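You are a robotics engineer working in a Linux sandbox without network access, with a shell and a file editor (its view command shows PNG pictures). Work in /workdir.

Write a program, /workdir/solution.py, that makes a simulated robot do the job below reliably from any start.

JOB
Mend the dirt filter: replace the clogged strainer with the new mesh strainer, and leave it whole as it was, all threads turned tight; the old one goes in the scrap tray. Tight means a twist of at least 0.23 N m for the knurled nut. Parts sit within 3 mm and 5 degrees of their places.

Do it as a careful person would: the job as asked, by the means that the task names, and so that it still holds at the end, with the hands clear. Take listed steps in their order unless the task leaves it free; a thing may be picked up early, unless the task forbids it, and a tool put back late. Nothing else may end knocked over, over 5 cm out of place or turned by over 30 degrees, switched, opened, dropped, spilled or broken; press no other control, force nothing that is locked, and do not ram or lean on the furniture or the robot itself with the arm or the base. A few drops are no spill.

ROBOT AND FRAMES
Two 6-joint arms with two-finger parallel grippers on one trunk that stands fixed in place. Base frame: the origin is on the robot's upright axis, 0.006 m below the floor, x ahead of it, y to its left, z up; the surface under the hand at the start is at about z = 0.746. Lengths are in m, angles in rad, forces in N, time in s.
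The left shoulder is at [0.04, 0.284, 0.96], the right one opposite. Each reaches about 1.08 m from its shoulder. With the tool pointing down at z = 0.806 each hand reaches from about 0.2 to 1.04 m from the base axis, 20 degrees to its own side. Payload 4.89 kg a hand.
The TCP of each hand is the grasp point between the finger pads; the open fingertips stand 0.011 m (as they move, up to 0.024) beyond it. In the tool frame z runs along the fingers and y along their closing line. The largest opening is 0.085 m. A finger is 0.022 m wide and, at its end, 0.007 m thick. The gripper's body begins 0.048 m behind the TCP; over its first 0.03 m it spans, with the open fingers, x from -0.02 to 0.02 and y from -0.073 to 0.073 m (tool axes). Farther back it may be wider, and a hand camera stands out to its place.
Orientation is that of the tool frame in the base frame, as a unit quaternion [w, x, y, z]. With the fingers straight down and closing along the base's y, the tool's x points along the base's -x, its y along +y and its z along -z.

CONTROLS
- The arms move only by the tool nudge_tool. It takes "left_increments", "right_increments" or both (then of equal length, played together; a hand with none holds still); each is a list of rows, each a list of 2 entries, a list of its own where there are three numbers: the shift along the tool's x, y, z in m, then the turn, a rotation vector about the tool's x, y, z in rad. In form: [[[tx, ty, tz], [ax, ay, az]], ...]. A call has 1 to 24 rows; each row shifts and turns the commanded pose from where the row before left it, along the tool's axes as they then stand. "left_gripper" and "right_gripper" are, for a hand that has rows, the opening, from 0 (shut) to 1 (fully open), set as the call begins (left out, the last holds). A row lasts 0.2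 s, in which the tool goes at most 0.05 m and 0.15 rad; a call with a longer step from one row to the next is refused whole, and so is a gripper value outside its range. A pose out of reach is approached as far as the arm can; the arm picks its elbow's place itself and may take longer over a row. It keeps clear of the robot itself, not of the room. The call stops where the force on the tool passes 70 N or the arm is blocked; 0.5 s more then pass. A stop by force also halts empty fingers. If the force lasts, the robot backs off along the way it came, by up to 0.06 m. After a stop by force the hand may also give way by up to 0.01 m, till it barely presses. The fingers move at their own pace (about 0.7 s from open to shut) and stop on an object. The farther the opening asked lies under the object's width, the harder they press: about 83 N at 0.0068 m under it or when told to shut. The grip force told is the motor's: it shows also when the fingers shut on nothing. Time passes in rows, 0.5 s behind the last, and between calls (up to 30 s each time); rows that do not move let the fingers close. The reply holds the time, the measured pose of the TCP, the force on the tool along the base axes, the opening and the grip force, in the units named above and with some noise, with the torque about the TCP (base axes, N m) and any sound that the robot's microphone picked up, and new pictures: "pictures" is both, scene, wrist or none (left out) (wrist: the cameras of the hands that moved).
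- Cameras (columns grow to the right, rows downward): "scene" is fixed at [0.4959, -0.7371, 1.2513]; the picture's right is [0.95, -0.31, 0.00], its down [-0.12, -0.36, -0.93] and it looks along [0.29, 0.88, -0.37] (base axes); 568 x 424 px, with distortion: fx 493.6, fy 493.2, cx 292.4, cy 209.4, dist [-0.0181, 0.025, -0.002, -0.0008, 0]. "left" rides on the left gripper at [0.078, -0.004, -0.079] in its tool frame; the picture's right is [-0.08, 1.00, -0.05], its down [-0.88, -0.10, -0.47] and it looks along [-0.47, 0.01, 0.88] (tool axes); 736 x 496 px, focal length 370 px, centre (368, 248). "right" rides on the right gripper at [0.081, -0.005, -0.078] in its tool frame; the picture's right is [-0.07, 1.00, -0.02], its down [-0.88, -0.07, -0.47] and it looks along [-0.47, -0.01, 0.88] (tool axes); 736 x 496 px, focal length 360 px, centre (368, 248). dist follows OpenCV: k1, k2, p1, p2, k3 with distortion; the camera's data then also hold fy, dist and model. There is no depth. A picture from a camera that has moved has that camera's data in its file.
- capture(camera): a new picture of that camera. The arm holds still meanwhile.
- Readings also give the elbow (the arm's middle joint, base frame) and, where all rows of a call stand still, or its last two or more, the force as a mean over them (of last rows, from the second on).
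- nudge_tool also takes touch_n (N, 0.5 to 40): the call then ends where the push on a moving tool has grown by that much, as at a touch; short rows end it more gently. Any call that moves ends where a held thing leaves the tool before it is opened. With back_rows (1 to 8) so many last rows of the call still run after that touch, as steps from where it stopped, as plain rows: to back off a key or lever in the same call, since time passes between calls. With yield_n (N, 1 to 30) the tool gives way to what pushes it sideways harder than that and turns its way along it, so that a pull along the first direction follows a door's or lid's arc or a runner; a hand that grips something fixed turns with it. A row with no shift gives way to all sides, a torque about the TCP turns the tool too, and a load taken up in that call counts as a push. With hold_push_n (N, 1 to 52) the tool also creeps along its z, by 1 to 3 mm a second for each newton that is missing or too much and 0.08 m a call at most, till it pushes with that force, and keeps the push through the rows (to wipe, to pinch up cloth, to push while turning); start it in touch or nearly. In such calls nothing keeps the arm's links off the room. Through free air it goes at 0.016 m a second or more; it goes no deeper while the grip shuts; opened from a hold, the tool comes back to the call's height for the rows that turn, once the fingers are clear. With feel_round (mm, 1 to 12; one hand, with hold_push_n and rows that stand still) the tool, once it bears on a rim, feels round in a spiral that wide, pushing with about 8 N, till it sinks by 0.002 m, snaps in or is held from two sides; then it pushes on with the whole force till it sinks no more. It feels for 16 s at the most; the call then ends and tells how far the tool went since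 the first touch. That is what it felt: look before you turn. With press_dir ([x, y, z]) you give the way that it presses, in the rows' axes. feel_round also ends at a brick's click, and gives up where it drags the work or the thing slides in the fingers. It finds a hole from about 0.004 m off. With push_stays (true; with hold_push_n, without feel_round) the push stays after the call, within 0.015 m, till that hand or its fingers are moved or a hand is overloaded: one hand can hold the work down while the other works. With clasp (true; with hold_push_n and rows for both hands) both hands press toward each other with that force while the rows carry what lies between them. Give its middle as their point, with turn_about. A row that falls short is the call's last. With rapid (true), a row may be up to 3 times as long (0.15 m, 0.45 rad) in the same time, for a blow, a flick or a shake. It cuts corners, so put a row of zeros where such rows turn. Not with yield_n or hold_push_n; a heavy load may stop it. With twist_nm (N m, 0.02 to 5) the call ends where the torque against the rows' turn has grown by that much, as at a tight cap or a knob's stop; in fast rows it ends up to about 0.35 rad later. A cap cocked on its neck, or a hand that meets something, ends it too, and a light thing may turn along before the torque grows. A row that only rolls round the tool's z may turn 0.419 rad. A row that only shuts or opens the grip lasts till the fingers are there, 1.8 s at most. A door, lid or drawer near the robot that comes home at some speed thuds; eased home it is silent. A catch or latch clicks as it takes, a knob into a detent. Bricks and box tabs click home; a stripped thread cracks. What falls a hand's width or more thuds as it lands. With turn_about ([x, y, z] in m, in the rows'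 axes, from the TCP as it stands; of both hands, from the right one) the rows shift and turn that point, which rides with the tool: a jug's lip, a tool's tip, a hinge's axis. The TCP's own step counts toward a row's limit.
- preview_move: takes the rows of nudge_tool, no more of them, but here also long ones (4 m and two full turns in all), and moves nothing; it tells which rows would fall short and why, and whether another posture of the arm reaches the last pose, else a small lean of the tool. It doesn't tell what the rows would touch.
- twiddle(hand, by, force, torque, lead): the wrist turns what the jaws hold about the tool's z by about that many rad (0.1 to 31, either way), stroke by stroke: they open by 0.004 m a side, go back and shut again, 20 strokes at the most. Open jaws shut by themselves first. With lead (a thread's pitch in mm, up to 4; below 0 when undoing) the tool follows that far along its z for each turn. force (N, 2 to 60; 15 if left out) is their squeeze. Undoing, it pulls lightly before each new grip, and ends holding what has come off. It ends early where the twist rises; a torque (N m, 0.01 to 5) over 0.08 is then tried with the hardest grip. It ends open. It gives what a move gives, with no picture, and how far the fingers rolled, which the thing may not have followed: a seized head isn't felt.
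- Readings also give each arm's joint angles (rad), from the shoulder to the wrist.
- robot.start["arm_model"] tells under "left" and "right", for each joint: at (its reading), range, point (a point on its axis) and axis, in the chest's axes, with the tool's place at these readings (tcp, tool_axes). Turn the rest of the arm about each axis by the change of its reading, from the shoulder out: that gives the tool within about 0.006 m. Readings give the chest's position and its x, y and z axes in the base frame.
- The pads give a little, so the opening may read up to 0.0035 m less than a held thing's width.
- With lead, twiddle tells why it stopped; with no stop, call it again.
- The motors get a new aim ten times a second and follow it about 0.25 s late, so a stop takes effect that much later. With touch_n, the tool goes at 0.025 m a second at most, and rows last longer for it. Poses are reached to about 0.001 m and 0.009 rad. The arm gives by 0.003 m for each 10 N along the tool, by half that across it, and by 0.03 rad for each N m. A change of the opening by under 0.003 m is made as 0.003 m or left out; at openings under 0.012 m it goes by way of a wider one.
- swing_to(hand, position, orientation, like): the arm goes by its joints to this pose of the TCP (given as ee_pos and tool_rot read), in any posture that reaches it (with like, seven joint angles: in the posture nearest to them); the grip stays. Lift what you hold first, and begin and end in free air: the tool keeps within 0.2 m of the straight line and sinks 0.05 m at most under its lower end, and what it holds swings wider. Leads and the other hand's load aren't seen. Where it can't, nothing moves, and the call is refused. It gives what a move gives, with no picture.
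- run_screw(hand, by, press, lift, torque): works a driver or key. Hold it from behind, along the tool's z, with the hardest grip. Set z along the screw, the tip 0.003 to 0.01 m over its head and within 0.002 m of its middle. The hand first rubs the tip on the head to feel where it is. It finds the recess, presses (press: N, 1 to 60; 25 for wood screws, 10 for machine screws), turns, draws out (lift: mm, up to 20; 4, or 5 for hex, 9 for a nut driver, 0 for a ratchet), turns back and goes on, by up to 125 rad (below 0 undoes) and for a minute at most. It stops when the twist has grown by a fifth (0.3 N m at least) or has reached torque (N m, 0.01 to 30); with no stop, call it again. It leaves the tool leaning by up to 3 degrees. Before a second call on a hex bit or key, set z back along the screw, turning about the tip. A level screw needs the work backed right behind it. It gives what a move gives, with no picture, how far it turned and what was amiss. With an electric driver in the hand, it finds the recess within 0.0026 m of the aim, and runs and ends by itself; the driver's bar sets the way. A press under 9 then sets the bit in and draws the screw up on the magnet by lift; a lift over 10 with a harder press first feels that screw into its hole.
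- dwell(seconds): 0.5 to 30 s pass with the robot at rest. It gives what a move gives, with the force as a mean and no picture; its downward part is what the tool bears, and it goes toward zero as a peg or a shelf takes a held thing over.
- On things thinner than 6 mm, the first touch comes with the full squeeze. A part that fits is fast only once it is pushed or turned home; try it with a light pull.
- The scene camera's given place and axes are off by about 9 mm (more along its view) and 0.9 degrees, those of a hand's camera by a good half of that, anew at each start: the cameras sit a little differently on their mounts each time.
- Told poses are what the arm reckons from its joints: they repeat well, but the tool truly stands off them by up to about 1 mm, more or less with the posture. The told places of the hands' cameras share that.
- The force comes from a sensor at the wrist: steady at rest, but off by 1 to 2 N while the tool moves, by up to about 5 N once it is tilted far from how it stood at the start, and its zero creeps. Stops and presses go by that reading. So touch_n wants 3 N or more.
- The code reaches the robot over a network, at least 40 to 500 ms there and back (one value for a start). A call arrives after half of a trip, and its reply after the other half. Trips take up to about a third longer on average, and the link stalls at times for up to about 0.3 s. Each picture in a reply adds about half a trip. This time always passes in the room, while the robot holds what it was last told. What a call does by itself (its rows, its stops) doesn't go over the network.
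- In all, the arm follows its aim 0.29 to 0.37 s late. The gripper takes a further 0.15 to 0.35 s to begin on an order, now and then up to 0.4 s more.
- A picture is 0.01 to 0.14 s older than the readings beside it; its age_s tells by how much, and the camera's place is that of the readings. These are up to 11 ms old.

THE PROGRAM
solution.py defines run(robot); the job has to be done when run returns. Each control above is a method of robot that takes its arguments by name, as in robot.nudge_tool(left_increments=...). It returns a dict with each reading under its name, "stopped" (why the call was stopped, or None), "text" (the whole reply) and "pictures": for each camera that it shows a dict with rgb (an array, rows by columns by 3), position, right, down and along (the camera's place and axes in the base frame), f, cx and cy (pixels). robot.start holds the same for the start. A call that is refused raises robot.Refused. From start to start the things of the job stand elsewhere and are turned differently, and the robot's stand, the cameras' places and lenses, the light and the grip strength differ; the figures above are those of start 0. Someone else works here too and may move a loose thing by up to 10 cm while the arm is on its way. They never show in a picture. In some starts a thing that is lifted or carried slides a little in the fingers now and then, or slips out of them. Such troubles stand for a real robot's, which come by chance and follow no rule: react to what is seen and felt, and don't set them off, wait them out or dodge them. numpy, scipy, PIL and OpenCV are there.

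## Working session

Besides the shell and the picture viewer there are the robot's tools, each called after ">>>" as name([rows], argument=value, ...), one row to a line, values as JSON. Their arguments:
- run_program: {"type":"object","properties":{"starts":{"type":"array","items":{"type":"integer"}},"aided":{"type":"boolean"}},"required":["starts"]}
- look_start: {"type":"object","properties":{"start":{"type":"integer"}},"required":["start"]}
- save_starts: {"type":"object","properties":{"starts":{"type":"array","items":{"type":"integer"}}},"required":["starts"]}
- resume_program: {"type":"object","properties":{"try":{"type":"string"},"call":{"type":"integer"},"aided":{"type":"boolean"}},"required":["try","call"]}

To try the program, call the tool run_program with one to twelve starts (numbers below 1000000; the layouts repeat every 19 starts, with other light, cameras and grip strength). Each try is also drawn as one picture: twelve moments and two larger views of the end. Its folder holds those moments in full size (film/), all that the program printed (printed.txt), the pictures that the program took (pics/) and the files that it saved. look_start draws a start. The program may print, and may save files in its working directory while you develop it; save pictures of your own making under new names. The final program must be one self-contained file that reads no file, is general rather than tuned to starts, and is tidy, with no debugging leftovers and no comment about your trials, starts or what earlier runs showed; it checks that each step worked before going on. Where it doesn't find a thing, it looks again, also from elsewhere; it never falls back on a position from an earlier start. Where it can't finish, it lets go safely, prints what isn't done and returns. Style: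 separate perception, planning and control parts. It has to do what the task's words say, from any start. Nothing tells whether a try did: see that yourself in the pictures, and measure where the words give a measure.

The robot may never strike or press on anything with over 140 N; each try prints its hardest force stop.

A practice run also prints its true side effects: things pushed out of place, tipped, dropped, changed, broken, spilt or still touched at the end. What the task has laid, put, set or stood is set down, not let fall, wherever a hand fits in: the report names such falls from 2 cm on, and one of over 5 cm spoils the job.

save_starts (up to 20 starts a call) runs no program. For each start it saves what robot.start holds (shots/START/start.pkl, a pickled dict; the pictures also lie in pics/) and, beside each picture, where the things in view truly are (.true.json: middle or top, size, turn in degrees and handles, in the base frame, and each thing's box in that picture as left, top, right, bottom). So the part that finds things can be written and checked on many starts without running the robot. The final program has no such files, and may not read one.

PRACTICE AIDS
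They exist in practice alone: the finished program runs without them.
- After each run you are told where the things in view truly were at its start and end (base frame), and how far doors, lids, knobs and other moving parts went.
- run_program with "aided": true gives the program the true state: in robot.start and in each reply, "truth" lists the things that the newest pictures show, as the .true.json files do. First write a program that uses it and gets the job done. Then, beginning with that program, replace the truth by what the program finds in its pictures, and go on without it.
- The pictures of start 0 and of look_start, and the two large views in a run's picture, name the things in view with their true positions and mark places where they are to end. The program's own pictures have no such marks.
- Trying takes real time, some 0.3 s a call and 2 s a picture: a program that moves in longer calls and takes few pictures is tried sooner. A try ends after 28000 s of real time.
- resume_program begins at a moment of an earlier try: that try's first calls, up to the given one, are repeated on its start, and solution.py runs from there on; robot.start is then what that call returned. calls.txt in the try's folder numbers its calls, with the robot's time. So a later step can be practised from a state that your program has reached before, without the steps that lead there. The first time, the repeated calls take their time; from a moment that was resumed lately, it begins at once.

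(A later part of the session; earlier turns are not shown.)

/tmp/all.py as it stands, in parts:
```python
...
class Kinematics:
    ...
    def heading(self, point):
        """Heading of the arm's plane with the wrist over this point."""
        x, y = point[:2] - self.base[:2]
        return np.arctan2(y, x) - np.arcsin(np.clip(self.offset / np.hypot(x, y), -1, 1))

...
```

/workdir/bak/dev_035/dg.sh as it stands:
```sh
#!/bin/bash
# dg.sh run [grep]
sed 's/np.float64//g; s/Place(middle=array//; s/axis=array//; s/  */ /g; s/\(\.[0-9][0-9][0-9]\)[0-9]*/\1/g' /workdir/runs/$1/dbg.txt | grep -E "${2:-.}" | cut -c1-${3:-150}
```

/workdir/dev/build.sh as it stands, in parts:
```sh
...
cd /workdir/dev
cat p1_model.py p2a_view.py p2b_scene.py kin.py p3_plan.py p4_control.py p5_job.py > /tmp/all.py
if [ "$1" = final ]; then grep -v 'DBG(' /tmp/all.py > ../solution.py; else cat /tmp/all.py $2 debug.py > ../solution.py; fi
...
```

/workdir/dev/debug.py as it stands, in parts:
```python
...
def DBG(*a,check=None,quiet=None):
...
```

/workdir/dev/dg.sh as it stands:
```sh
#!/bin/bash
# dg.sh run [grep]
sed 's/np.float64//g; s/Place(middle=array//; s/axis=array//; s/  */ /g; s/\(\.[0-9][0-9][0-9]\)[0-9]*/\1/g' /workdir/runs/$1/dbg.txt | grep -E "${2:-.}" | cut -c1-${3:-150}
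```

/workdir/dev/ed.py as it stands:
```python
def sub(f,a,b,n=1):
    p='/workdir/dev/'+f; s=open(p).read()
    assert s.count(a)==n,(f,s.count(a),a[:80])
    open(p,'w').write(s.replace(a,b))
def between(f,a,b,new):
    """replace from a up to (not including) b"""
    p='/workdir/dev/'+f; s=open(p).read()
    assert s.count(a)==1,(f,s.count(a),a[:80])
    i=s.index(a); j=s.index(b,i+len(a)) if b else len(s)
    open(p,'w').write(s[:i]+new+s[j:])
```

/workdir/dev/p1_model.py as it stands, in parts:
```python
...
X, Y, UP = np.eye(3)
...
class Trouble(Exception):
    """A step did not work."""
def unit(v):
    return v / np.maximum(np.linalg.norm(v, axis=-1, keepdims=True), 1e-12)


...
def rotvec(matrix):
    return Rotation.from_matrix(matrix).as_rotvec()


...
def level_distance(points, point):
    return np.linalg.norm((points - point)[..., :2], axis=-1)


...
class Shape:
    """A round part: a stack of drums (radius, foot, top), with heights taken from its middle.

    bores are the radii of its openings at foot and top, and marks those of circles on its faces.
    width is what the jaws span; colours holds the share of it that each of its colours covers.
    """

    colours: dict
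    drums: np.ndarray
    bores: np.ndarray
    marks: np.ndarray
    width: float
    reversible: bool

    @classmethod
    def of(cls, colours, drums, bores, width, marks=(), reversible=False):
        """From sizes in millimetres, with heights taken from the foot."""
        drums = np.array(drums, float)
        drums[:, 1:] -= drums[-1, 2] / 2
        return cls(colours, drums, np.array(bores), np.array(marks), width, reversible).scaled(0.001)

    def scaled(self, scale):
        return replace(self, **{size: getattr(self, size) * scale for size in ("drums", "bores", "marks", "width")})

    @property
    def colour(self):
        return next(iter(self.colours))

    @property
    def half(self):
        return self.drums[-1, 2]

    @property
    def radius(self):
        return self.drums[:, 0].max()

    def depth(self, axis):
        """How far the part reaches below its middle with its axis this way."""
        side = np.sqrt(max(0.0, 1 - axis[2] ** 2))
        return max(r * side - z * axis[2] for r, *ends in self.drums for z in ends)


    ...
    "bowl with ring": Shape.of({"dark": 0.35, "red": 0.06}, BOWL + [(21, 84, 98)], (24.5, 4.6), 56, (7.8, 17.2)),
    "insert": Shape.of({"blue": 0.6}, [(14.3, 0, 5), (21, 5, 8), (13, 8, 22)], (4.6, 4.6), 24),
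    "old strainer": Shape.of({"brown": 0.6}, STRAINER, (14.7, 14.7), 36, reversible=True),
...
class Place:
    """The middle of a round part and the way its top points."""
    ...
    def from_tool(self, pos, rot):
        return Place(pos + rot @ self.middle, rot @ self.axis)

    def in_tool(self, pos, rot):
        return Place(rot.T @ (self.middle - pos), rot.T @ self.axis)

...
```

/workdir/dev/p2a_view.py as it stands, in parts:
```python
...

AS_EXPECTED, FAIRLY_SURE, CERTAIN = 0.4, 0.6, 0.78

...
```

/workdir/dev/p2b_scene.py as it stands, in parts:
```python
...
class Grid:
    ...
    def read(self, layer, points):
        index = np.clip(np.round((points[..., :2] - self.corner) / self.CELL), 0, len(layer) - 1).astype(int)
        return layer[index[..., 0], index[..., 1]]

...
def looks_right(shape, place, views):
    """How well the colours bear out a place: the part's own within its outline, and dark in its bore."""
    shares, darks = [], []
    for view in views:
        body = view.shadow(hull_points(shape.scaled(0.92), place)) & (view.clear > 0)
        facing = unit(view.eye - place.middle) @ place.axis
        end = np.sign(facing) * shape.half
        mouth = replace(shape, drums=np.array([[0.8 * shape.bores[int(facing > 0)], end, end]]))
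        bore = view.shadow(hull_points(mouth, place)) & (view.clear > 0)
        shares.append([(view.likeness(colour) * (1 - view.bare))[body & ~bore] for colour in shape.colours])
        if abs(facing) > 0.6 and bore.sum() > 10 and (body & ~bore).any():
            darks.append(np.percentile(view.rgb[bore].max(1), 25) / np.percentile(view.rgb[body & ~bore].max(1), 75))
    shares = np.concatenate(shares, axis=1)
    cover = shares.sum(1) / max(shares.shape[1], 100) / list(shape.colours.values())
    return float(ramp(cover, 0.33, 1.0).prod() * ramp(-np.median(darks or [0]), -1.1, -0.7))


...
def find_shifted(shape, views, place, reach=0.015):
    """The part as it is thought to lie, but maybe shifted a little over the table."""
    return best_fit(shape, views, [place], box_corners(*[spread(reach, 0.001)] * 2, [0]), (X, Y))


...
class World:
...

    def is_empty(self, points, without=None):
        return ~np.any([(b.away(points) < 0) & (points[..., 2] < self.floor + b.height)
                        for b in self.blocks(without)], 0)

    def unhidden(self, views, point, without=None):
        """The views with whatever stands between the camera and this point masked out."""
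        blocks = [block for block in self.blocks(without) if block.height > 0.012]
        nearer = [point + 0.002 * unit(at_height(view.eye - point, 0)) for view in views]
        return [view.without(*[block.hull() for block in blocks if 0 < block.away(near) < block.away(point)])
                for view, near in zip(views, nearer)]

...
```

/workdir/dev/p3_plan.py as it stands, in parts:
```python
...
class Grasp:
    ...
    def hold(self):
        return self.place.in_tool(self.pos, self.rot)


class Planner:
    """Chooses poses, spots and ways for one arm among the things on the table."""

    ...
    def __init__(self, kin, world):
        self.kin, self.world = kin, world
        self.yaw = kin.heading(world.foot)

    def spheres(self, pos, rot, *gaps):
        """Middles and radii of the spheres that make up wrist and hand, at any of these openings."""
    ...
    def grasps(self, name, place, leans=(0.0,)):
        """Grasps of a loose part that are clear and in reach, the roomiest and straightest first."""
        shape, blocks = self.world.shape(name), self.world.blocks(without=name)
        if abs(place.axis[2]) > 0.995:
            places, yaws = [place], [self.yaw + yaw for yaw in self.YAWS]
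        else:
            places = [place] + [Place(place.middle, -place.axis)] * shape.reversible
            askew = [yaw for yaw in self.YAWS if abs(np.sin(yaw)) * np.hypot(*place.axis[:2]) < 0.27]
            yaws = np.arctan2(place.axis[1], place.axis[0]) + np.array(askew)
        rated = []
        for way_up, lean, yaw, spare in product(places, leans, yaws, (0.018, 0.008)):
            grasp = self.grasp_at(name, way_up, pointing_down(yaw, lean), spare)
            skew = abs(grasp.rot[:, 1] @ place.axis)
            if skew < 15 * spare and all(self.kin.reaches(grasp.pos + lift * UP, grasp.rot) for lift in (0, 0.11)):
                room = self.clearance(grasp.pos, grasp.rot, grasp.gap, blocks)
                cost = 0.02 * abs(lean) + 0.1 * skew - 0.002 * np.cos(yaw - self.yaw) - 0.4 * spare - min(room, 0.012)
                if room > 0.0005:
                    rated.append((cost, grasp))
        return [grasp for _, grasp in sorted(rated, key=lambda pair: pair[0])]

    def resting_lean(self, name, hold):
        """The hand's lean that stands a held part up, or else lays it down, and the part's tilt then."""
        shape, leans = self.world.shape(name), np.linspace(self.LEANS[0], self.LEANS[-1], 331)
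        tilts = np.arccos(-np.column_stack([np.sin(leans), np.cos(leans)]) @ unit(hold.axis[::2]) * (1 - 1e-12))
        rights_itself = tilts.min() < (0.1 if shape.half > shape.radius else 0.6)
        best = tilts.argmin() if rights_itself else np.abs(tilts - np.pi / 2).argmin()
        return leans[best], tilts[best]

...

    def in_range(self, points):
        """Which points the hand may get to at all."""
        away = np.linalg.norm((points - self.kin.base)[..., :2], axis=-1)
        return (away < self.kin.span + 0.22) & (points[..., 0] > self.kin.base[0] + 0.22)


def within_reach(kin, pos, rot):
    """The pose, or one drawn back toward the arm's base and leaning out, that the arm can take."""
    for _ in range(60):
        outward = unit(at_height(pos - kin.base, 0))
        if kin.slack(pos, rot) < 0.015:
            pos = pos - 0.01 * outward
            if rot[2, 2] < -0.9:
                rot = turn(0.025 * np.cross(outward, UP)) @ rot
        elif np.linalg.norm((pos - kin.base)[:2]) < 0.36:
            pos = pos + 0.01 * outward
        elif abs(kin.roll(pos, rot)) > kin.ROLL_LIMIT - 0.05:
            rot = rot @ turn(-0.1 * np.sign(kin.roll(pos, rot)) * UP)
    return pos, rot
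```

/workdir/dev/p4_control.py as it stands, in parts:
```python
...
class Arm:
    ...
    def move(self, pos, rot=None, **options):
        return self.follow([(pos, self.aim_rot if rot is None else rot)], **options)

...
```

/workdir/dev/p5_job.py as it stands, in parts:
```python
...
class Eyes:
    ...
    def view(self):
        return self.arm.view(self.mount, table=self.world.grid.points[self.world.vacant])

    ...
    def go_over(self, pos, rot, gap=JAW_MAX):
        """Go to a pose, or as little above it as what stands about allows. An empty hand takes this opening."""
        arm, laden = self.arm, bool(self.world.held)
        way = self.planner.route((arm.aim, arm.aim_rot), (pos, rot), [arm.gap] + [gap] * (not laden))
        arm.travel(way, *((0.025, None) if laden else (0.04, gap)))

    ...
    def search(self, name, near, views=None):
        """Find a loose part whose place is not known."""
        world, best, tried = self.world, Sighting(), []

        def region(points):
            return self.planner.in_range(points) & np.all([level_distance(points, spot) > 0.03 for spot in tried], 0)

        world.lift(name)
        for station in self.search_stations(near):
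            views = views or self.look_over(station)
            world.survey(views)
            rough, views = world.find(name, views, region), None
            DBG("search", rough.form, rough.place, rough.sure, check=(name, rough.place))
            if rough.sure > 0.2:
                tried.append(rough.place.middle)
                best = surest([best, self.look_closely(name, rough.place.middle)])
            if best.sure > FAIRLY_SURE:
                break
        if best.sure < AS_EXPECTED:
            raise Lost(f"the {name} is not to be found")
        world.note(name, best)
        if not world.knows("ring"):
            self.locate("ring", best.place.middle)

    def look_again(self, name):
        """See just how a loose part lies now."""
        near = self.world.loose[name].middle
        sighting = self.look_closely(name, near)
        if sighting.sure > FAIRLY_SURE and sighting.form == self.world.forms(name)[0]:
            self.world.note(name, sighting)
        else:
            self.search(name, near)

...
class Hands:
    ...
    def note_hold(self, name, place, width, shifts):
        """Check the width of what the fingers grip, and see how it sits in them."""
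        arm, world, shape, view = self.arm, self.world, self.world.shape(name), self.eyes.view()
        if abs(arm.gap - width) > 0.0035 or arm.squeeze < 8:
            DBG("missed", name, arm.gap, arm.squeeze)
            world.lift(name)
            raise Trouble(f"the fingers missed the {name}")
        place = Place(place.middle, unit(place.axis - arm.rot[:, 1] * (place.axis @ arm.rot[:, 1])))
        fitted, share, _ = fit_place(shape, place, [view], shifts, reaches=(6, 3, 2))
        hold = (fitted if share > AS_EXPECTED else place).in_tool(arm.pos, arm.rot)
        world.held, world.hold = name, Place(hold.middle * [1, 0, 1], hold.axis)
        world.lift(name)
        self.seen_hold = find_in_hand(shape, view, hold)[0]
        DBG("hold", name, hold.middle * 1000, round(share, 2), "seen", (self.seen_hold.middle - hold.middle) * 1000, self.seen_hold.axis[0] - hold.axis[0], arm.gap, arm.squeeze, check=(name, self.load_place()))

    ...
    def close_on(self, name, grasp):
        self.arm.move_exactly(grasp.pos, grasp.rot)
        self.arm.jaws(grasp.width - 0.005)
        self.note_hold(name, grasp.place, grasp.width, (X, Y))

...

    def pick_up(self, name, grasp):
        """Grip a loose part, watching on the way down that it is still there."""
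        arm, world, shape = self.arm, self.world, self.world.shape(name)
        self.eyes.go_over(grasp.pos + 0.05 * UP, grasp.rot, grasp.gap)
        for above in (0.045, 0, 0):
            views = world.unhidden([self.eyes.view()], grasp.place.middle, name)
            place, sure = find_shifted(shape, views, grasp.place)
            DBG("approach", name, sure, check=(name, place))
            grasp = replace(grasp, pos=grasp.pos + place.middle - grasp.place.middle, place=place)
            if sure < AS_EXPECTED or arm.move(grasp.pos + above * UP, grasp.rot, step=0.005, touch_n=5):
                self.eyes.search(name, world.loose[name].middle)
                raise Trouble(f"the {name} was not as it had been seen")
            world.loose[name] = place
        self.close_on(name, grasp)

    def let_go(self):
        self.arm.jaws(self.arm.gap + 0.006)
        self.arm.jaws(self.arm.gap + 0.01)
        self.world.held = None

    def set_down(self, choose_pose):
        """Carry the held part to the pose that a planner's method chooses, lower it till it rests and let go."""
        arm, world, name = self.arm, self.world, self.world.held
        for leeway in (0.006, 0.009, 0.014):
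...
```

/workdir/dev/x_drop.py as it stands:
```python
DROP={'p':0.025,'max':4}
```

View /workdir/pics/a.png

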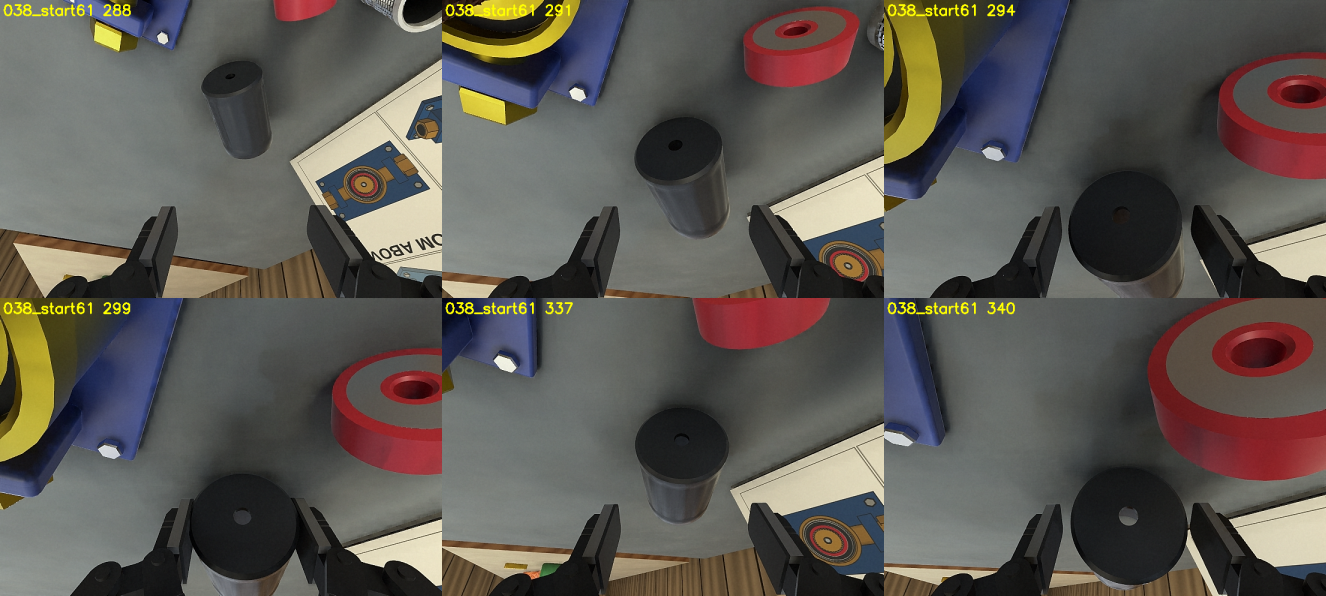

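```bash
cd /workdir/dev && python3 - <<'E'
from ed import *
sub('p1_model.py','''    width is what the jaws span; colours holds the share of it that each of its colours covers.
''','''    width is what the jaws span; colours holds the share of it that each of its colours covers.
    lying is the tilt at which it rests on its side.
''')
sub('p1_model.py','''    reversible: bool

''','''    reversible: bool = False
    lying: float = np.pi / 2

''')
sub('p1_model.py','''marks=(), reversible=False):''','''marks=(), **traits):''')
sub('p1_model.py','''width, reversible).scaled''','''width, **traits).scaled''')
sub('p1_model.py','''(4.6, 4.6), 24),''','''(4.6, 4.6), 24, lying=2.13),''')
sub('p1_model.py','''    def depth(self, axis):''','''    @property
    def steady(self):
        """The tilt from which it drops back on its foot when let go."""
        return 0.2 if self.half > self.radius else 1.0

    def depth(self, axis):''')
sub('p3_plan.py','''        rights_itself = tilts.min() < (0.1 if shape.half > shape.radius else 0.6)
        best = tilts.argmin() if rights_itself else np.abs(tilts - np.pi / 2).argmin()
''','''        best = np.abs(tilts - (0 if tilts.min() < shape.steady else shape.lying)).argmin()
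''')
sub('p3_plan.py','''        self.yaw = kin.heading(world.foot)
''','''        self.yaw = kin.heading(world.foot)
        self.failed = []
''')
sub('p3_plan.py','''        """Grasps of a loose part that are clear and in reach, the roomiest and straightest first."""
''','''        """Grasps of a loose part that are clear and in reach, the roomiest and straightest first.

        Those that have failed are left out while there are others.
        """
''')
sub('p3_plan.py','''        return [grasp for _, grasp in sorted(rated, key=lambda pair: pair[0])]
''','''        grasps = [grasp for _, grasp in sorted(rated, key=lambda pair: pair[0])]
        return [grasp for grasp in grasps if not any(map(grasp.is_like, self.failed))] or grasps
''')
sub('p3_plan.py','''        return self.place.in_tool(self.pos, self.rot)
''','''        return self.place.in_tool(self.pos, self.rot)

    def is_like(self, other):
        return np.linalg.norm(self.pos - other.pos) < 0.015 and np.linalg.norm(rotvec(self.rot.T @ other.rot)) < 0.3
''')
sub('p2b_scene.py','''        if abs(facing) > 0.6 and bore.sum() > 10''','''        if min(abs(facing), abs(place.axis[2])) > 0.6 and bore.sum() > 10''')
sub('p2b_scene.py','''the part's own within its outline, and dark in its bore."""''','''the part's own within its outline, and dark in an upright bore."""''')
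sub('p5_job.py','''        place = Place(place.middle, unit(place.axis - arm.rot[:, 1] * (place.axis @ arm.rot[:, 1])))
''','''        hold = place.in_tool(arm.pos, arm.rot)
        place = Place(hold.middle * [1, 0, 1], unit(hold.axis * [1, 0, 1])).from_tool(arm.pos, arm.rot)
''')
between('p5_job.py','''    def pick_up(self, name, grasp):''','''    def let_go''','''    def pick_up(self, name, grasp):
        """Grip a loose part, watching on the way down that it is still there, and the way up that it seemed."""
        arm, world, shape = self.arm, self.world, self.world.shape(name)
        self.planner.failed.append(grasp)
        self.eyes.go_over(grasp.pos + 0.05 * UP, grasp.rot, grasp.gap)
        for above in (0.045, 0, 0):
            views = world.unhidden([self.eyes.view()], grasp.place.middle, name)
            place, sure = find_shifted(shape, views, grasp.place)
            DBG("approach", name, sure, check=(name, place))
            grasp = replace(grasp, pos=grasp.pos + place.middle - grasp.place.middle, place=place)
            if sure < AS_EXPECTED or arm.move(grasp.pos + above * UP, grasp.rot, step=0.005, touch_n=5):
                self.eyes.search(name, world.loose[name].middle)
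                raise Trouble(f"the {name} was not as it had been seen")
            world.loose[name] = place
        flipped, surer = find_shifted(shape, views, Place(place.middle, -place.axis))
        DBG("flip", name, sure, surer)
        if abs(place.axis[2]) > 0.99 and not shape.reversible and surer > sure + 0.08:
            world.loose[name] = flipped
            raise Trouble(f"the {name} stands the other way up")
        self.close_on(name, grasp)
        self.planner.failed.clear()

''')
sub('p5_job.py','''            if best.sure > FAIRLY_SURE:
                break
        if best.sure < AS_EXPECTED:''','''            if best.sure > SURE:
                break
        if best.sure < FAIRLY_SURE:''')
sub('p5_job.py','''        if sighting.sure > FAIRLY_SURE and sighting.form''','''        if sighting.sure > SURE and sighting.form''')
sub('p2a_view.py','''AS_EXPECTED, FAIRLY_SURE, CERTAIN = 0.4, 0.6, 0.78''','''AS_EXPECTED, FAIRLY_SURE, SURE, CERTAIN = 0.4, 0.55, 0.7, 0.78''')
sub('p5_job.py','''            return self.planner.in_range(points) & np.all([level_distance(points, spot) > 0.03 for spot in tried], 0)
''','''            return world.over_table(points) & np.all([level_distance(points, spot) > 0.03 for spot in tried], 0)
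''')
between('p3_plan.py','''
    def in_range(self, points):''','''

def within_reach''','''''')
sub('p2b_scene.py','''    def is_empty(self, points, without=None):''','''    def over_table(self, points):
        """Which points are within the outline of all the table that has been seen."""
        outline = cv2.convexHull(np.argwhere(self.table.T).astype(np.int32))
        return self.grid.read(cv2.fillConvexPoly(np.zeros(self.table.shape, np.uint8), outline, 1), points) > 0

    def is_empty(self, points, without=None):''')
E
tail -32 p3_plan.py | head -20; ./build.sh dev x_drop.py
```

```text
    def parking_pose(self, name, hold, pos, rot):
        """A pose near this one that stands the held part on the table, or lays it ready to be stood up; or None."""
        lean, tilt = self.resting_lean(name, hold)
        rot = pointing_down(np.arctan2(-rot[0, 1], rot[1, 1]), lean)
        for spot in self.free_spots(name, pos):
            for pose in self.resting_poses(name, hold, spot, rot):
                if tilt < 1 or any(later < 1 for _, later in self.righting_grasps(name, hold.from_tool(*pose))):
                    return pose
        return None

    def tray_pose(self, name, hold, pos, rot):
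        """A pose that stands the held part in the tray, or else lays it there; or None."""
        tray, lean = self.world.tray, self.resting_lean(name, hold)[0]
        rot = pointing_down(np.arctan2(-rot[0, 1], rot[1, 1]), lean)
        spots = tray.foot + TRAY_FLOOR * UP + np.outer([0, 0.012], unit(at_height(self.kin.base - tray.foot, 0)))
        return next((pose for spot in spots for pose in self.resting_poses(name, hold, spot, rot)), None)


def within_reach(kin, pos, rot):
2086 ../solution.py
```

>>> run_program(starts=[58,61,65,67,68,69,70,71,72,73], aided=true)

```text
start 58: the program ran to its end; ended at 1560 s after 818 calls; force stops 0; side effects: none; picture: runs/039_start58/film.png
truly, at the start (base frame, m): mesh strainer middle [0.626, -0.214, 0.77], turned -94.0 degrees; filter bowl middle [0.794, -0.01, 0.826], turned -96.0 degrees; magnet ring middle [0.794, -0.01, 0.875], turned -96.0 degrees; knurled nut middle [0.794, -0.01, 0.891], turned -96.0 degrees; scrap tray top [0.833, 0.205, 0.743], turned -82.0 degrees
truly, at the end (base frame, m): mesh strainer middle [0.794, -0.01, 0.814], turned -94.0 degrees; filter bowl middle [0.793, -0.01, 0.826], turned 161.0 degrees; magnet ring middle [0.793, -0.01, 0.875], turned 64.0 degrees; knurled nut middle [0.794, -0.01, 0.891], turned 40.0 degrees; clogged strainer middle [0.835, 0.206, 0.774], turned -94.0 degrees; scrap tray top [0.833, 0.205, 0.743], turned -82.0 degrees
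Trouble: the part slipped out of the fingers.
Trouble: the part slipped out of the fingers.
Trouble: the part slipped out of the fingers.
Trouble: the bowl was not as it had been seen.
Trouble: the part slipped out of the fingers.
Trouble: the part slipped out of the fingers.
The nut is on its seat and bore 0.71 N m.
The filter is mended.

start 61: the program ran to its end; ended at 1488 s after 752 calls; force stops 0; side effects: none; picture: runs/039_start61/film.png
truly, at the start (base frame, m): mesh strainer middle [0.852, -0.033, 0.765], turned 121.0 degrees; filter bowl middle [0.68, -0.053, 0.82], turned -98.0 degrees; magnet ring middle [0.68, -0.053, 0.869], turned -98.0 degrees; knurled nut middle [0.68, -0.053, 0.884], turned 82.0 degrees; scrap tray top [0.693, 0.174, 0.74], turned -103.0 degrees; scrap tray middle [0.693, 0.174, 0.751], turned -103.0 degrees
truly, at the end (base frame, m): filter bowl middle [0.679, -0.053, 0.82], turned -99.0 degrees; magnet ring middle [0.679, -0.053, 0.869], turned -99.0 degrees; knurled nut middle [0.68, -0.053, 0.884], turned -6.0 degrees; clogged strainer middle [0.693, 0.173, 0.769], turned -98.0 degrees; scrap tray top [0.693, 0.174, 0.74], turned -103.0 degrees
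Trouble: the part slipped out of the fingers.
Trouble: the part slipped out of the fingers.
Trouble: the part slipped out of the fingers.
Trouble: the part slipped out of the fingers.
The nut is on its seat and bore 0.64 N m.
The filter is mended.

start 65: the program ran to its end; ended at 1633 s after 791 calls; force stops 0; side effects: none; picture: runs/039_start65/film.png
truly, at the start (base frame, m): mesh strainer middle [0.739, -0.006, 0.777], turned -53.0 degrees; filter bowl middle [0.62, 0.044, 0.829], turned -85.0 degrees; magnet ring middle [0.62, 0.044, 0.875], turned -85.0 degrees; knurled nut middle [0.62, 0.044, 0.89], turned -80.0 degrees; scrap tray top [0.58, 0.264, 0.753], turned -88.0 degrees; leaflet middle [0.916, -0.056, 0.881], turned -79.0 degrees; scrap tray middle [0.58, 0.264, 0.763], turned -88.0 degrees
truly, at the end (base frame, m): mesh strainer middle [0.62, 0.044, 0.818], turned -53.0 degrees; filter bowl middle [0.62, 0.044, 0.829], turned -86.0 degrees; magnet ring middle [0.62, 0.044, 0.875], turned -86.0 degrees; knurled nut middle [0.62, 0.044, 0.889], turned 26.0 degrees; clogged strainer middle [0.582, 0.264, 0.781], turned -76.0 degrees; scrap tray top [0.58, 0.264, 0.753], turned -88.0 degrees
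Trouble: the part slipped out of the fingers.
Trouble: the part slipped out of the fingers.
Trouble: the right arm did not get to its aim.
Trouble: the part slipped out of the fingers.
Trouble: the new strainer was not as it had been seen.
Trouble: the part slipped out of the fingers.
The nut is on its seat and bore 0.69 N m.
The filter is mended.

start 67: the program ran to its end; ended at 1180 s after 594 calls; force stops 0; side effects: none; picture: runs/039_start67/film.png
truly, at the start (base frame, m): mesh strainer middle [0.736, 0.036, 0.767], turned 104.0 degrees; filter bowl middle [0.636, -0.005, 0.826], turned -87.0 degrees; magnet ring middle [0.636, -0.005, 0.878], turned -87.0 degrees; knurled nut middle [0.636, -0.005, 0.895], turned 132.0 degrees; scrap tray top [0.597, 0.233, 0.739], turned -75.0 degrees; scrap tray middle [0.597, 0.233, 0.75], turned -75.0 degrees
truly, at the end (base frame, m): mesh strainer middle [0.636, -0.005, 0.813], turned 103.0 degrees; filter bowl middle [0.636, -0.005, 0.826], turned -76.0 degrees; magnet ring middle [0.636, -0.004, 0.878], turned -87.0 degrees; knurled nut middle [0.636, -0.005, 0.894], turned 29.0 degrees; clogged strainer middle [0.598, 0.233, 0.771], turned -69.0 degrees; scrap tray top [0.597, 0.233, 0.739], turned -75.0 degrees
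Trouble: the part slipped out of the fingers.
Trouble: the part slipped out of the fingers.
Trouble: the part slipped out of the fingers.
The nut is on its seat and bore 0.61 N m.
The filter is mended.

start 68: the program ran to its end; ended at 1115 s after 589 calls; force stops 0; side effects: none; picture: runs/039_start68/film.png
truly, at the start (base frame, m): mesh strainer middle [0.871, -0.183, 0.765], turned 109.0 degrees; filter bowl middle [0.853, -0.085, 0.821], turned -81.0 degrees; magnet ring middle [0.853, -0.085, 0.87], turned -81.0 degrees; knurled nut middle [0.853, -0.085, 0.885], turned -81.0 degrees; scrap tray top [0.82, 0.161, 0.738], turned -101.0 degrees
truly, at the end (base frame, m): mesh strainer middle [0.853, -0.084, 0.809], turned 108.0 degrees; filter bowl middle [0.853, -0.084, 0.821], turned -82.0 degrees; magnet ring middle [0.853, -0.084, 0.87], turned -82.0 degrees; knurled nut middle [0.853, -0.085, 0.885], turned 174.0 degrees; clogged strainer middle [0.822, 0.161, 0.768], turned -81.0 degrees; scrap tray top [0.82, 0.161, 0.738], turned -101.0 degrees
Trouble: the part slipped out of the fingers.
Trouble: the part slipped out of the fingers.
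The nut is on its seat and bore 0.64 N m.
The filter is mended.

start 69: the program ran to its end; ended at 1520 s after 722 calls; force stops 0; side effects: none; picture: runs/039_start69/film.png
truly, at the start (base frame, m): mesh strainer middle [0.605, -0.018, 0.77], turned 11.0 degrees; filter bowl middle [0.539, -0.054, 0.825], turned -92.0 degrees; magnet ring middle [0.539, -0.054, 0.873], turned -92.0 degrees; knurled nut middle [0.539, -0.054, 0.889], turned -31.0 degrees; scrap tray top [0.533, 0.192, 0.744], turned -84.0 degrees; scrap tray middle [0.533, 0.192, 0.755], turned -84.0 degrees
truly, at the end (base frame, m): mesh strainer middle [0.539, -0.055, 0.813], turned 11.0 degrees; filter bowl middle [0.539, -0.055, 0.825], turned -89.0 degrees; magnet ring middle [0.539, -0.055, 0.873], turned -91.0 degrees; knurled nut middle [0.539, -0.054, 0.888], turned -104.0 degrees; clogged strainer middle [0.536, 0.194, 0.774], turned -92.0 degrees; scrap tray top [0.533, 0.192, 0.744], turned -84.0 degrees
Trouble: the part slipped out of the fingers.
Trouble: the part slipped out of the fingers.
The nut is on its seat and bore 0.67 N m.
The filter is mended.

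start 70: the program ran to its end; ended at 2647 s after 1011 calls; force stops 0; side effects: none; picture: runs/039_start70/film.png
truly, at the start (base frame, m): mesh strainer middle [0.764, -0.142, 0.772], turned 107.0 degrees; filter bowl middle [0.703, -0.085, 0.827], turned -100.0 degrees; magnet ring middle [0.703, -0.085, 0.875], turned -100.0 degrees; knurled nut middle [0.703, -0.085, 0.89], turned -77.0 degrees; scrap tray top [0.748, 0.127, 0.747], turned -85.0 degrees; scrap tray middle [0.748, 0.127, 0.759], turned -85.0 degrees
truly, at the end (base frame, m): 
Trouble: the part slipped out of the fingers.
Trouble: the part slipped out of the fingers.
Trouble: the part slipped out of the fingers.
Trouble: the part slipped out of the fingers.
Trouble: the bowl does not go down the rod.
Stopped: the ring cannot be stood up where the fingers get at it. Not done: fit the ring; screw the nut on tight.

start 71: the program ran to its end; ended at 1312 s after 610 calls; force stops 0; side effects: none; picture: runs/039_start71/film.png
truly, at the start (base frame, m): mesh strainer middle [0.863, -0.138, 0.763], turned -125.0 degrees; filter bowl middle [0.728, -0.09, 0.816], turned -97.0 degrees; magnet ring middle [0.728, -0.09, 0.862], turned -97.0 degrees; knurled nut middle [0.728, -0.09, 0.877], turned -82.0 degrees; scrap tray top [0.771, 0.152, 0.739], turned -90.0 degrees; scrap tray middle [0.771, 0.152, 0.751], turned -90.0 degrees
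truly, at the end (base frame, m): mesh strainer middle [0.728, -0.09, 0.805], turned -125.0 degrees; filter bowl middle [0.727, -0.09, 0.816], turned -97.0 degrees; magnet ring middle [0.727, -0.09, 0.862], turned -96.0 degrees; knurled nut middle [0.728, -0.09, 0.876], turned 83.0 degrees; clogged strainer middle [0.772, 0.152, 0.768], turned -96.0 degrees; scrap tray top [0.771, 0.152, 0.739], turned -90.0 degrees
Trouble: the part slipped out of the fingers.
Trouble: the part slipped out of the fingers.
The nut is on its seat and bore 0.63 N m.
The filter is mended.

start 72: the program ran to its end; ended at 2001 s after 925 calls; force stops 0; side effects: none; picture: runs/039_start72/film.png
truly, at the start (base frame, m): mesh strainer middle [0.818, -0.099, 0.776], turned 114.0 degrees; filter bowl middle [0.688, -0.131, 0.834], turned -82.0 degrees; magnet ring middle [0.688, -0.131, 0.885], turned -82.0 degrees; knurled nut middle [0.688, -0.131, 0.901], turned -82.0 degrees; scrap tray top [0.644, 0.074, 0.749], turned -70.0 degrees
truly, at the end (base frame, m): mesh strainer middle [0.689, -0.132, 0.822], turned 114.0 degrees; filter bowl middle [0.687, -0.132, 0.834], turned -42.0 degrees; magnet ring middle [0.687, -0.132, 0.885], turned -114.0 degrees; knurled nut middle [0.688, -0.131, 0.901], turned 176.0 degrees; clogged strainer middle [0.646, 0.074, 0.78], turned -84.0 degrees; scrap tray top [0.644, 0.074, 0.749], turned -70.0 degrees; scrap tray middle [0.644, 0.074, 0.76], turned -70.0 degrees
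Trouble: the part slipped out of the fingers.
Trouble: the part slipped out of the fingers.
Trouble: the bowl was not as it had been seen.
Trouble: the part slipped out of the fingers.
Trouble: the part slipped out of the fingers.
The nut is on its seat and bore 0.59 N m.
The filter is mended.

start 73: the program ran to its end; ended at 1954 s after 1086 calls; force stops 0; side effects: none; picture: runs/039_start73/film.png
truly, at the start (base frame, m): mesh strainer middle [0.546, -0.2, 0.777], turned -53.0 degrees; filter bowl middle [0.66, 0.037, 0.833], turned -77.0 degrees; magnet ring middle [0.66, 0.037, 0.881], turned -77.0 degrees; knurled nut middle [0.66, 0.037, 0.896], turned -77.0 degrees; scrap tray top [0.602, 0.277, 0.752], turned -71.0 degrees; scrap tray middle [0.602, 0.277, 0.763], turned -71.0 degrees
truly, at the end (base frame, m): mesh strainer middle [0.66, 0.037, 0.821], turned -41.0 degrees; filter bowl middle [0.66, 0.037, 0.833], turned -69.0 degrees; magnet ring middle [0.66, 0.037, 0.881], turned 134.0 degrees; knurled nut middle [0.66, 0.037, 0.896], turned -147.0 degrees; clogged strainer middle [0.608, 0.282, 0.77], turned 42.0 degrees; scrap tray top [0.601, 0.279, 0.752], turned -71.0 degrees
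Trouble: the part slipped out of the fingers.
Trouble: the old strainer was not as it had been seen.
Trouble: the part slipped out of the fingers.
Trouble: the part slipped out of the fingers.
Trouble: the fingers missed the insert.
Trouble: the insert stands the other way up.
Trouble: the part slipped out of the fingers.
The nut is on its seat and bore 0.62 N m.
The filter is mended.
```

```bash
cd /workdir/dev; ./dg.sh 039_start70 'DROP|TROUBLE|closer|!!|push|SLID' 170 | head -50; for s in 58 61 65 67 68 69 71 72 73; do echo == $s; ./dg.sh 039_start$s 'DROP|END|!!' 230; done
```

```text
[54 110s] closer new strainer ([ 0.763, -0.141, 0.771]), ([0., 0., 1.])) 0.914 ERR [-0.8 0.3 -0.8] tilt 0/0
[135 322s] DROP nut [-0.084 0.008 0.144]
[135 322s] TROUBLE the part slipped out of the fingers
[164 391s] closer nut ([ 0.635, -0.079, 0.751]), ([-0.030, 0.003 , 0.999])) 0.883 ERR [ 0.3 -0.7 0.1] tilt 2/0
[201 467s] closer nut ([ 0.578, -0.099, 0.750]), ([ 0.000, -0.005, 1. ])) 0.900 ERR [-0.6 -0.2 -0.1] tilt 0/0
[229 529s] DROP bowl [-0.080 0.061 0.131]
[229 529s] TROUBLE the part slipped out of the fingers
[257 620s] closer bowl with ring ([ 0.639, -0.037, 0.773]), ([-0.059, 0.229 , -0.971])) 0.482 ERR [ 0.2 -4.3 -10.5] tilt 166/0
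[285 767s] closer bowl with ring ([ 0.644, -0.037, 0.774]), ([-0.218, 0.095, -0.971])) 0.465 ERR [ 5.3 -4.3 -9.5] tilt 166/0
[304 869s] closer bowl with ring ([ 0.623 , -0.033, 0.789]), ([ 0.000, -0.005, 1. ])) 0.664 ERR [-16. -0.6 5.9] tilt 0/0
[324 971s] closer bowl with ring ([ 0.623, -0.033, 0.79 ]), ([0.000, 0.000, 1. ])) 0.687 ERR [-15.9 -0.7 6. ] tilt 0/0
[343 1072s] closer bowl with ring ([ 0.651, -0.042, 0.773]), ([-0.568, 0.407, -0.714])) 0.511 ERR [ 12.2 -9.4 -10.6] tilt 136/0
[363 1176s] closer bowl ([ 0.743, -0.119, 0.784]), ([-0.663, 0.703, 0.253])) 0.085 ERR [104.3 -86.9 0.7] tilt 75/0
[382 1268s] closer bowl with ring ([ 0.664, -0.053, 0.780]), ([ 0.755 , -0.604, 0.253])) 0.531 ERR [ 25.7 -20.9 -3.1] tilt 75/0
[443 1413s] DROP old strainer [-0.000 0.000 0.222]
[443 1413s] TROUBLE the part slipped out of the fingers
[477 1484s] DROP old strainer [0.015 0.071 0.154]
[477 1484s] TROUBLE the part slipped out of the fingers
[506 1549s] closer old strainer ([ 0.771 , -0.01 , 0.759]), ([ 0.940, -0.340, -0.008])) 0.868 ERR [ 0. 0. -0.5] tilt 90/90
[530 1593s] in hand old strainer [ 0.154 0. -0.104] 6.862e-15 0.783 ERR [ 0.1 0.1 -0.8] tilt 90/90 TRUESLIDE [-0.2 -0.5 -0.3]
[547 1632s] closer old strainer ([0.748, 0.128, 0.764 ]), ([ 0.943, -0.332 , -0.001])) 0.822 ERR [ 0.4 -0.6 -1. ] tilt 90/90
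[588 1706s] push new strainer 0.1 [-0.405 -0.020] [-0.4 1.1 0. ]
[632 1792s] push insert 0.2 [ 0.648 -0.209] [-0.9 1.3 0.1]
[666 1855s] !! call [0.622, -0.034, 0.815] thud []
[671 1862s] in hand bowl [-0.796 -0. 1.069 ] 2.504e-17 0.560 ERR [ 64.4 -55.3 168. ] tilt 0/0 TRUESLIDE [ 62.3 71.7 162. ]
[674 1866s] SLID bowl [-0.5 0. -6.4] 2.504e-17 0.610 ERR [ 64.8 -55.2 170.1] tilt 0/0 TRUESLIDE [ 0. 0. -4.3]
[679 1875s] push bowl 81 [ 0.212 -0.240] [-0.8 0.9 -0.9]
[680 1881s] !! call [0.699, -0.087, 0.885] stopped in row 3 (right hand): it sank and bears again, or is held from two sides; the com None []
[681 1882s] push bowl 32.9 [-2.7 -1.7] [-1.3 0.1 0.5]
[684 1885s] SLID bowl [13.4 -0. 2.3] 6.361e-15 0.644 ERR [ 48.8 -60.5 83.5] tilt 1/0 TRUESLIDE [ -4.5 0.7 -84.2]
[689 1894s] push bowl 32.5 [2.9 1.4] [-3.7 -1.2 0.5]
[690 1902s] !! call [0.714, -0.082, 0.882] stopped in row 3 (right hand): it sank and bears again, or is held from two sides; the com None []
[691 1903s] push bowl 28.1 [-0.452 -0.741] [0. 1. 1.4]
[694 1906s] in hand bowl [ 0.273 -0. -0.032] 1.272e-14 0.545 ERR [ 63.9 -56.3 80.9] tilt 0/0 TRUESLIDE [17.9 -0.8 -2.6]
[696 1910s] push bowl 27.9 [0.084 0.206] [-0.3 1.3 0.3]
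[698 1929s] push bowl 26.8 [ 0.895 -0.348] [ 0. 1.1 -1.8]
[703 1935s] TROUBLE the bowl does not go down the rod
[708 1948s] !! call [0.816, -0.211, 0.823] thud []
[710 1949s] in hand bowl [-0.342 0. 0.230] 3.181e-14 0.548 ERR [ 165.6 -185. 18.7] tilt 0/0 TRUESLIDE [ 58.5 154.3 -62. ]
[720 1966s] in hand bowl [-0.943 -0. 0.604] 1.272e-14 0.522 ERR [ -76.1 -171.3 18.2] tilt 0/0 TRUESLIDE [-226.8 -84.8 -1.3]
[736 2000s] closer bowl ([ 0.537, -0.209, 0.783]), ([0., 0., 1.])) 0.876 ERR [-101.9 -179.1 -0.7] tilt 0/0
[755 2060s] closer bowl ([ 0.591 , -0.228, 0.783]), ([-0.006, 0.000, 1. ])) 0.909 ERR [ -48. -198.4 -0.4] tilt 0/0
[782 2132s] closer ring ([ 0.908, -0.055, 0.799]), ([ 0.454, -0.009, 0.890])) 0.648 ERR [-189.7 -280.9 35.6] tilt 27/83
[801 2183s] closer ring ([ 0.908, -0.055, 0.800]), ([ 0.310, -0.021, 0.950])) 0.607 ERR [-189.2 -280.6 36.5] tilt 18/83
[820 2237s] closer ring ([ 0.901, -0.058, 0.810]), ([0.949 , 0.195, 0.247])) 0.530 ERR [-196.4 -283.6 46.2] tilt 76/83
[840 2289s] closer ring ([1.096 , 0.252, 0.749]), ([0., 0., 1.])) 0.876 ERR [ -2. 27.6 -14.9] tilt 0/83
[864 2329s] in hand bowl [ 0.234 -0. -0.422] 6.361e-15 0.985 ERR [ 64.1 -54.6 161.3] tilt 0/0 TRUESLIDE [ 150.2 -103.4 162.2]
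[869 2335s] in hand bowl [ 0.308 0. -0.490] 6.361e-15 0.988 ERR [ 64.2 -54.7 157.6] tilt 0/0 TRUESLIDE [ 0.1 0.1 -3.7]
[875 2349s] push bowl -0.4 [ 0.200 -0.125] [-0.8 1.2 0.7]
[914 2432s] closer ring ([1.096 , 0.252, 0.749]), ([0., 0., 1.])) 0.869 ERR [ -2. 27.7 -14.9] tilt 0/83
== 58
[132 305s] !! call [0.673, 0.014, 0.847] stopped in row 13 (right hand): the held thing left the tool; the commanded pose is now th thud []
[187 410s] DROP bowl [-0.000 0.000 0.237]
[249 524s] DROP bowl [-0.093 -0.048 0.128]
[367 757s] !! call [0.842, -0.308, 0.780] stopped in row 12 (right hand): the held thing left the tool; the commanded pose is now th None []
[427 858s] DROP insert [-0.135 -0.068 0.048]
[818 1560s] END cpu 123.6 rss MB 335
== 61
[127 285s] DROP nut [-0.084 0.007 0.159]
[224 458s] DROP insert [-0.076 0.061 0.107]
[322 641s] DROP new strainer [0.172 0.019 0.076]
[440 862s] DROP insert [-0.053 0.039 0.173 ]
[752 1488s] END cpu 87.74 rss MB 332
== 65
[141 310s] DROP nut [-0.115 -0.024 0.097]
[239 505s] DROP insert [-0.057 0.031 0.163]
[309 682s] !! call [0.397, 0.216, 0.892] None ['right hand out of reach, approached as far as the arm can: row 5 (row 5: the arm would meet the other arm; short by 0.001 m and 0.07 rad)']
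[368 801s] DROP old strainer [-0.001 0.001 0.207]
[614 1244s] !! call [0.509, 0.021, 0.816] stopped in row 2 (right hand): the held thing left the tool; the commanded pose is now the None []
[791 1632s] END cpu 166.4 rss MB 335
== 67
[158 342s] DROP bowl [-0.112 -0.101 0.089]
[214 480s] DROP insert [-0.000 0.000 0.196]
[285 599s] DROP old strainer [-0.000 -0.000 0.234]
[474 914s] !! call [0.633, -0.005, 0.858] stopped in row 3 (right hand): it sank and bears again, or is held from two sides; the com None []
[594 1180s] END cpu 117.7 rss MB 334
== 68
[138 281s] DROP nut [-0.080 -0.01 0.173]
[457 816s] DROP nut [-0.112 0.047 0.118]
[589 1115s] END cpu 52.39 rss MB 345
== 69
[257 657s] DROP bowl [-0.000 -0.000 0.234]
[454 998s] DROP insert [ 0.016 -0.005 0.198]
[722 1520s] END cpu 189.4 rss MB 335
== 71
[157 346s] DROP bowl [0.000 0.000 0.168]
[230 480s] DROP insert [-0.019 -0.083 0.144]
[610 1312s] END cpu 94.31 rss MB 336
== 72
[237 521s] DROP old strainer [-0.000 0.000 0.150]
[417 878s] DROP bowl [ 0.004 -0.083 0.159]
[564 1233s] DROP bowl [-0.018 -0.048 0.247]
[653 1432s] DROP bowl [-0.064 -0.064 0.133]
[925 2001s] END cpu 122.7 rss MB 333
== 73
[239 466s] DROP old strainer [-0.021 0.086 0.152]
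[368 689s] DROP new strainer [-0.030 -0.062 0.130]
[545 996s] DROP insert [-0.045 -0.063 0.098]
[785 1390s] DROP bowl [ 0.000 -0. 0.237]
[1086 1954s] END cpu 185.6 rss MB 334
```

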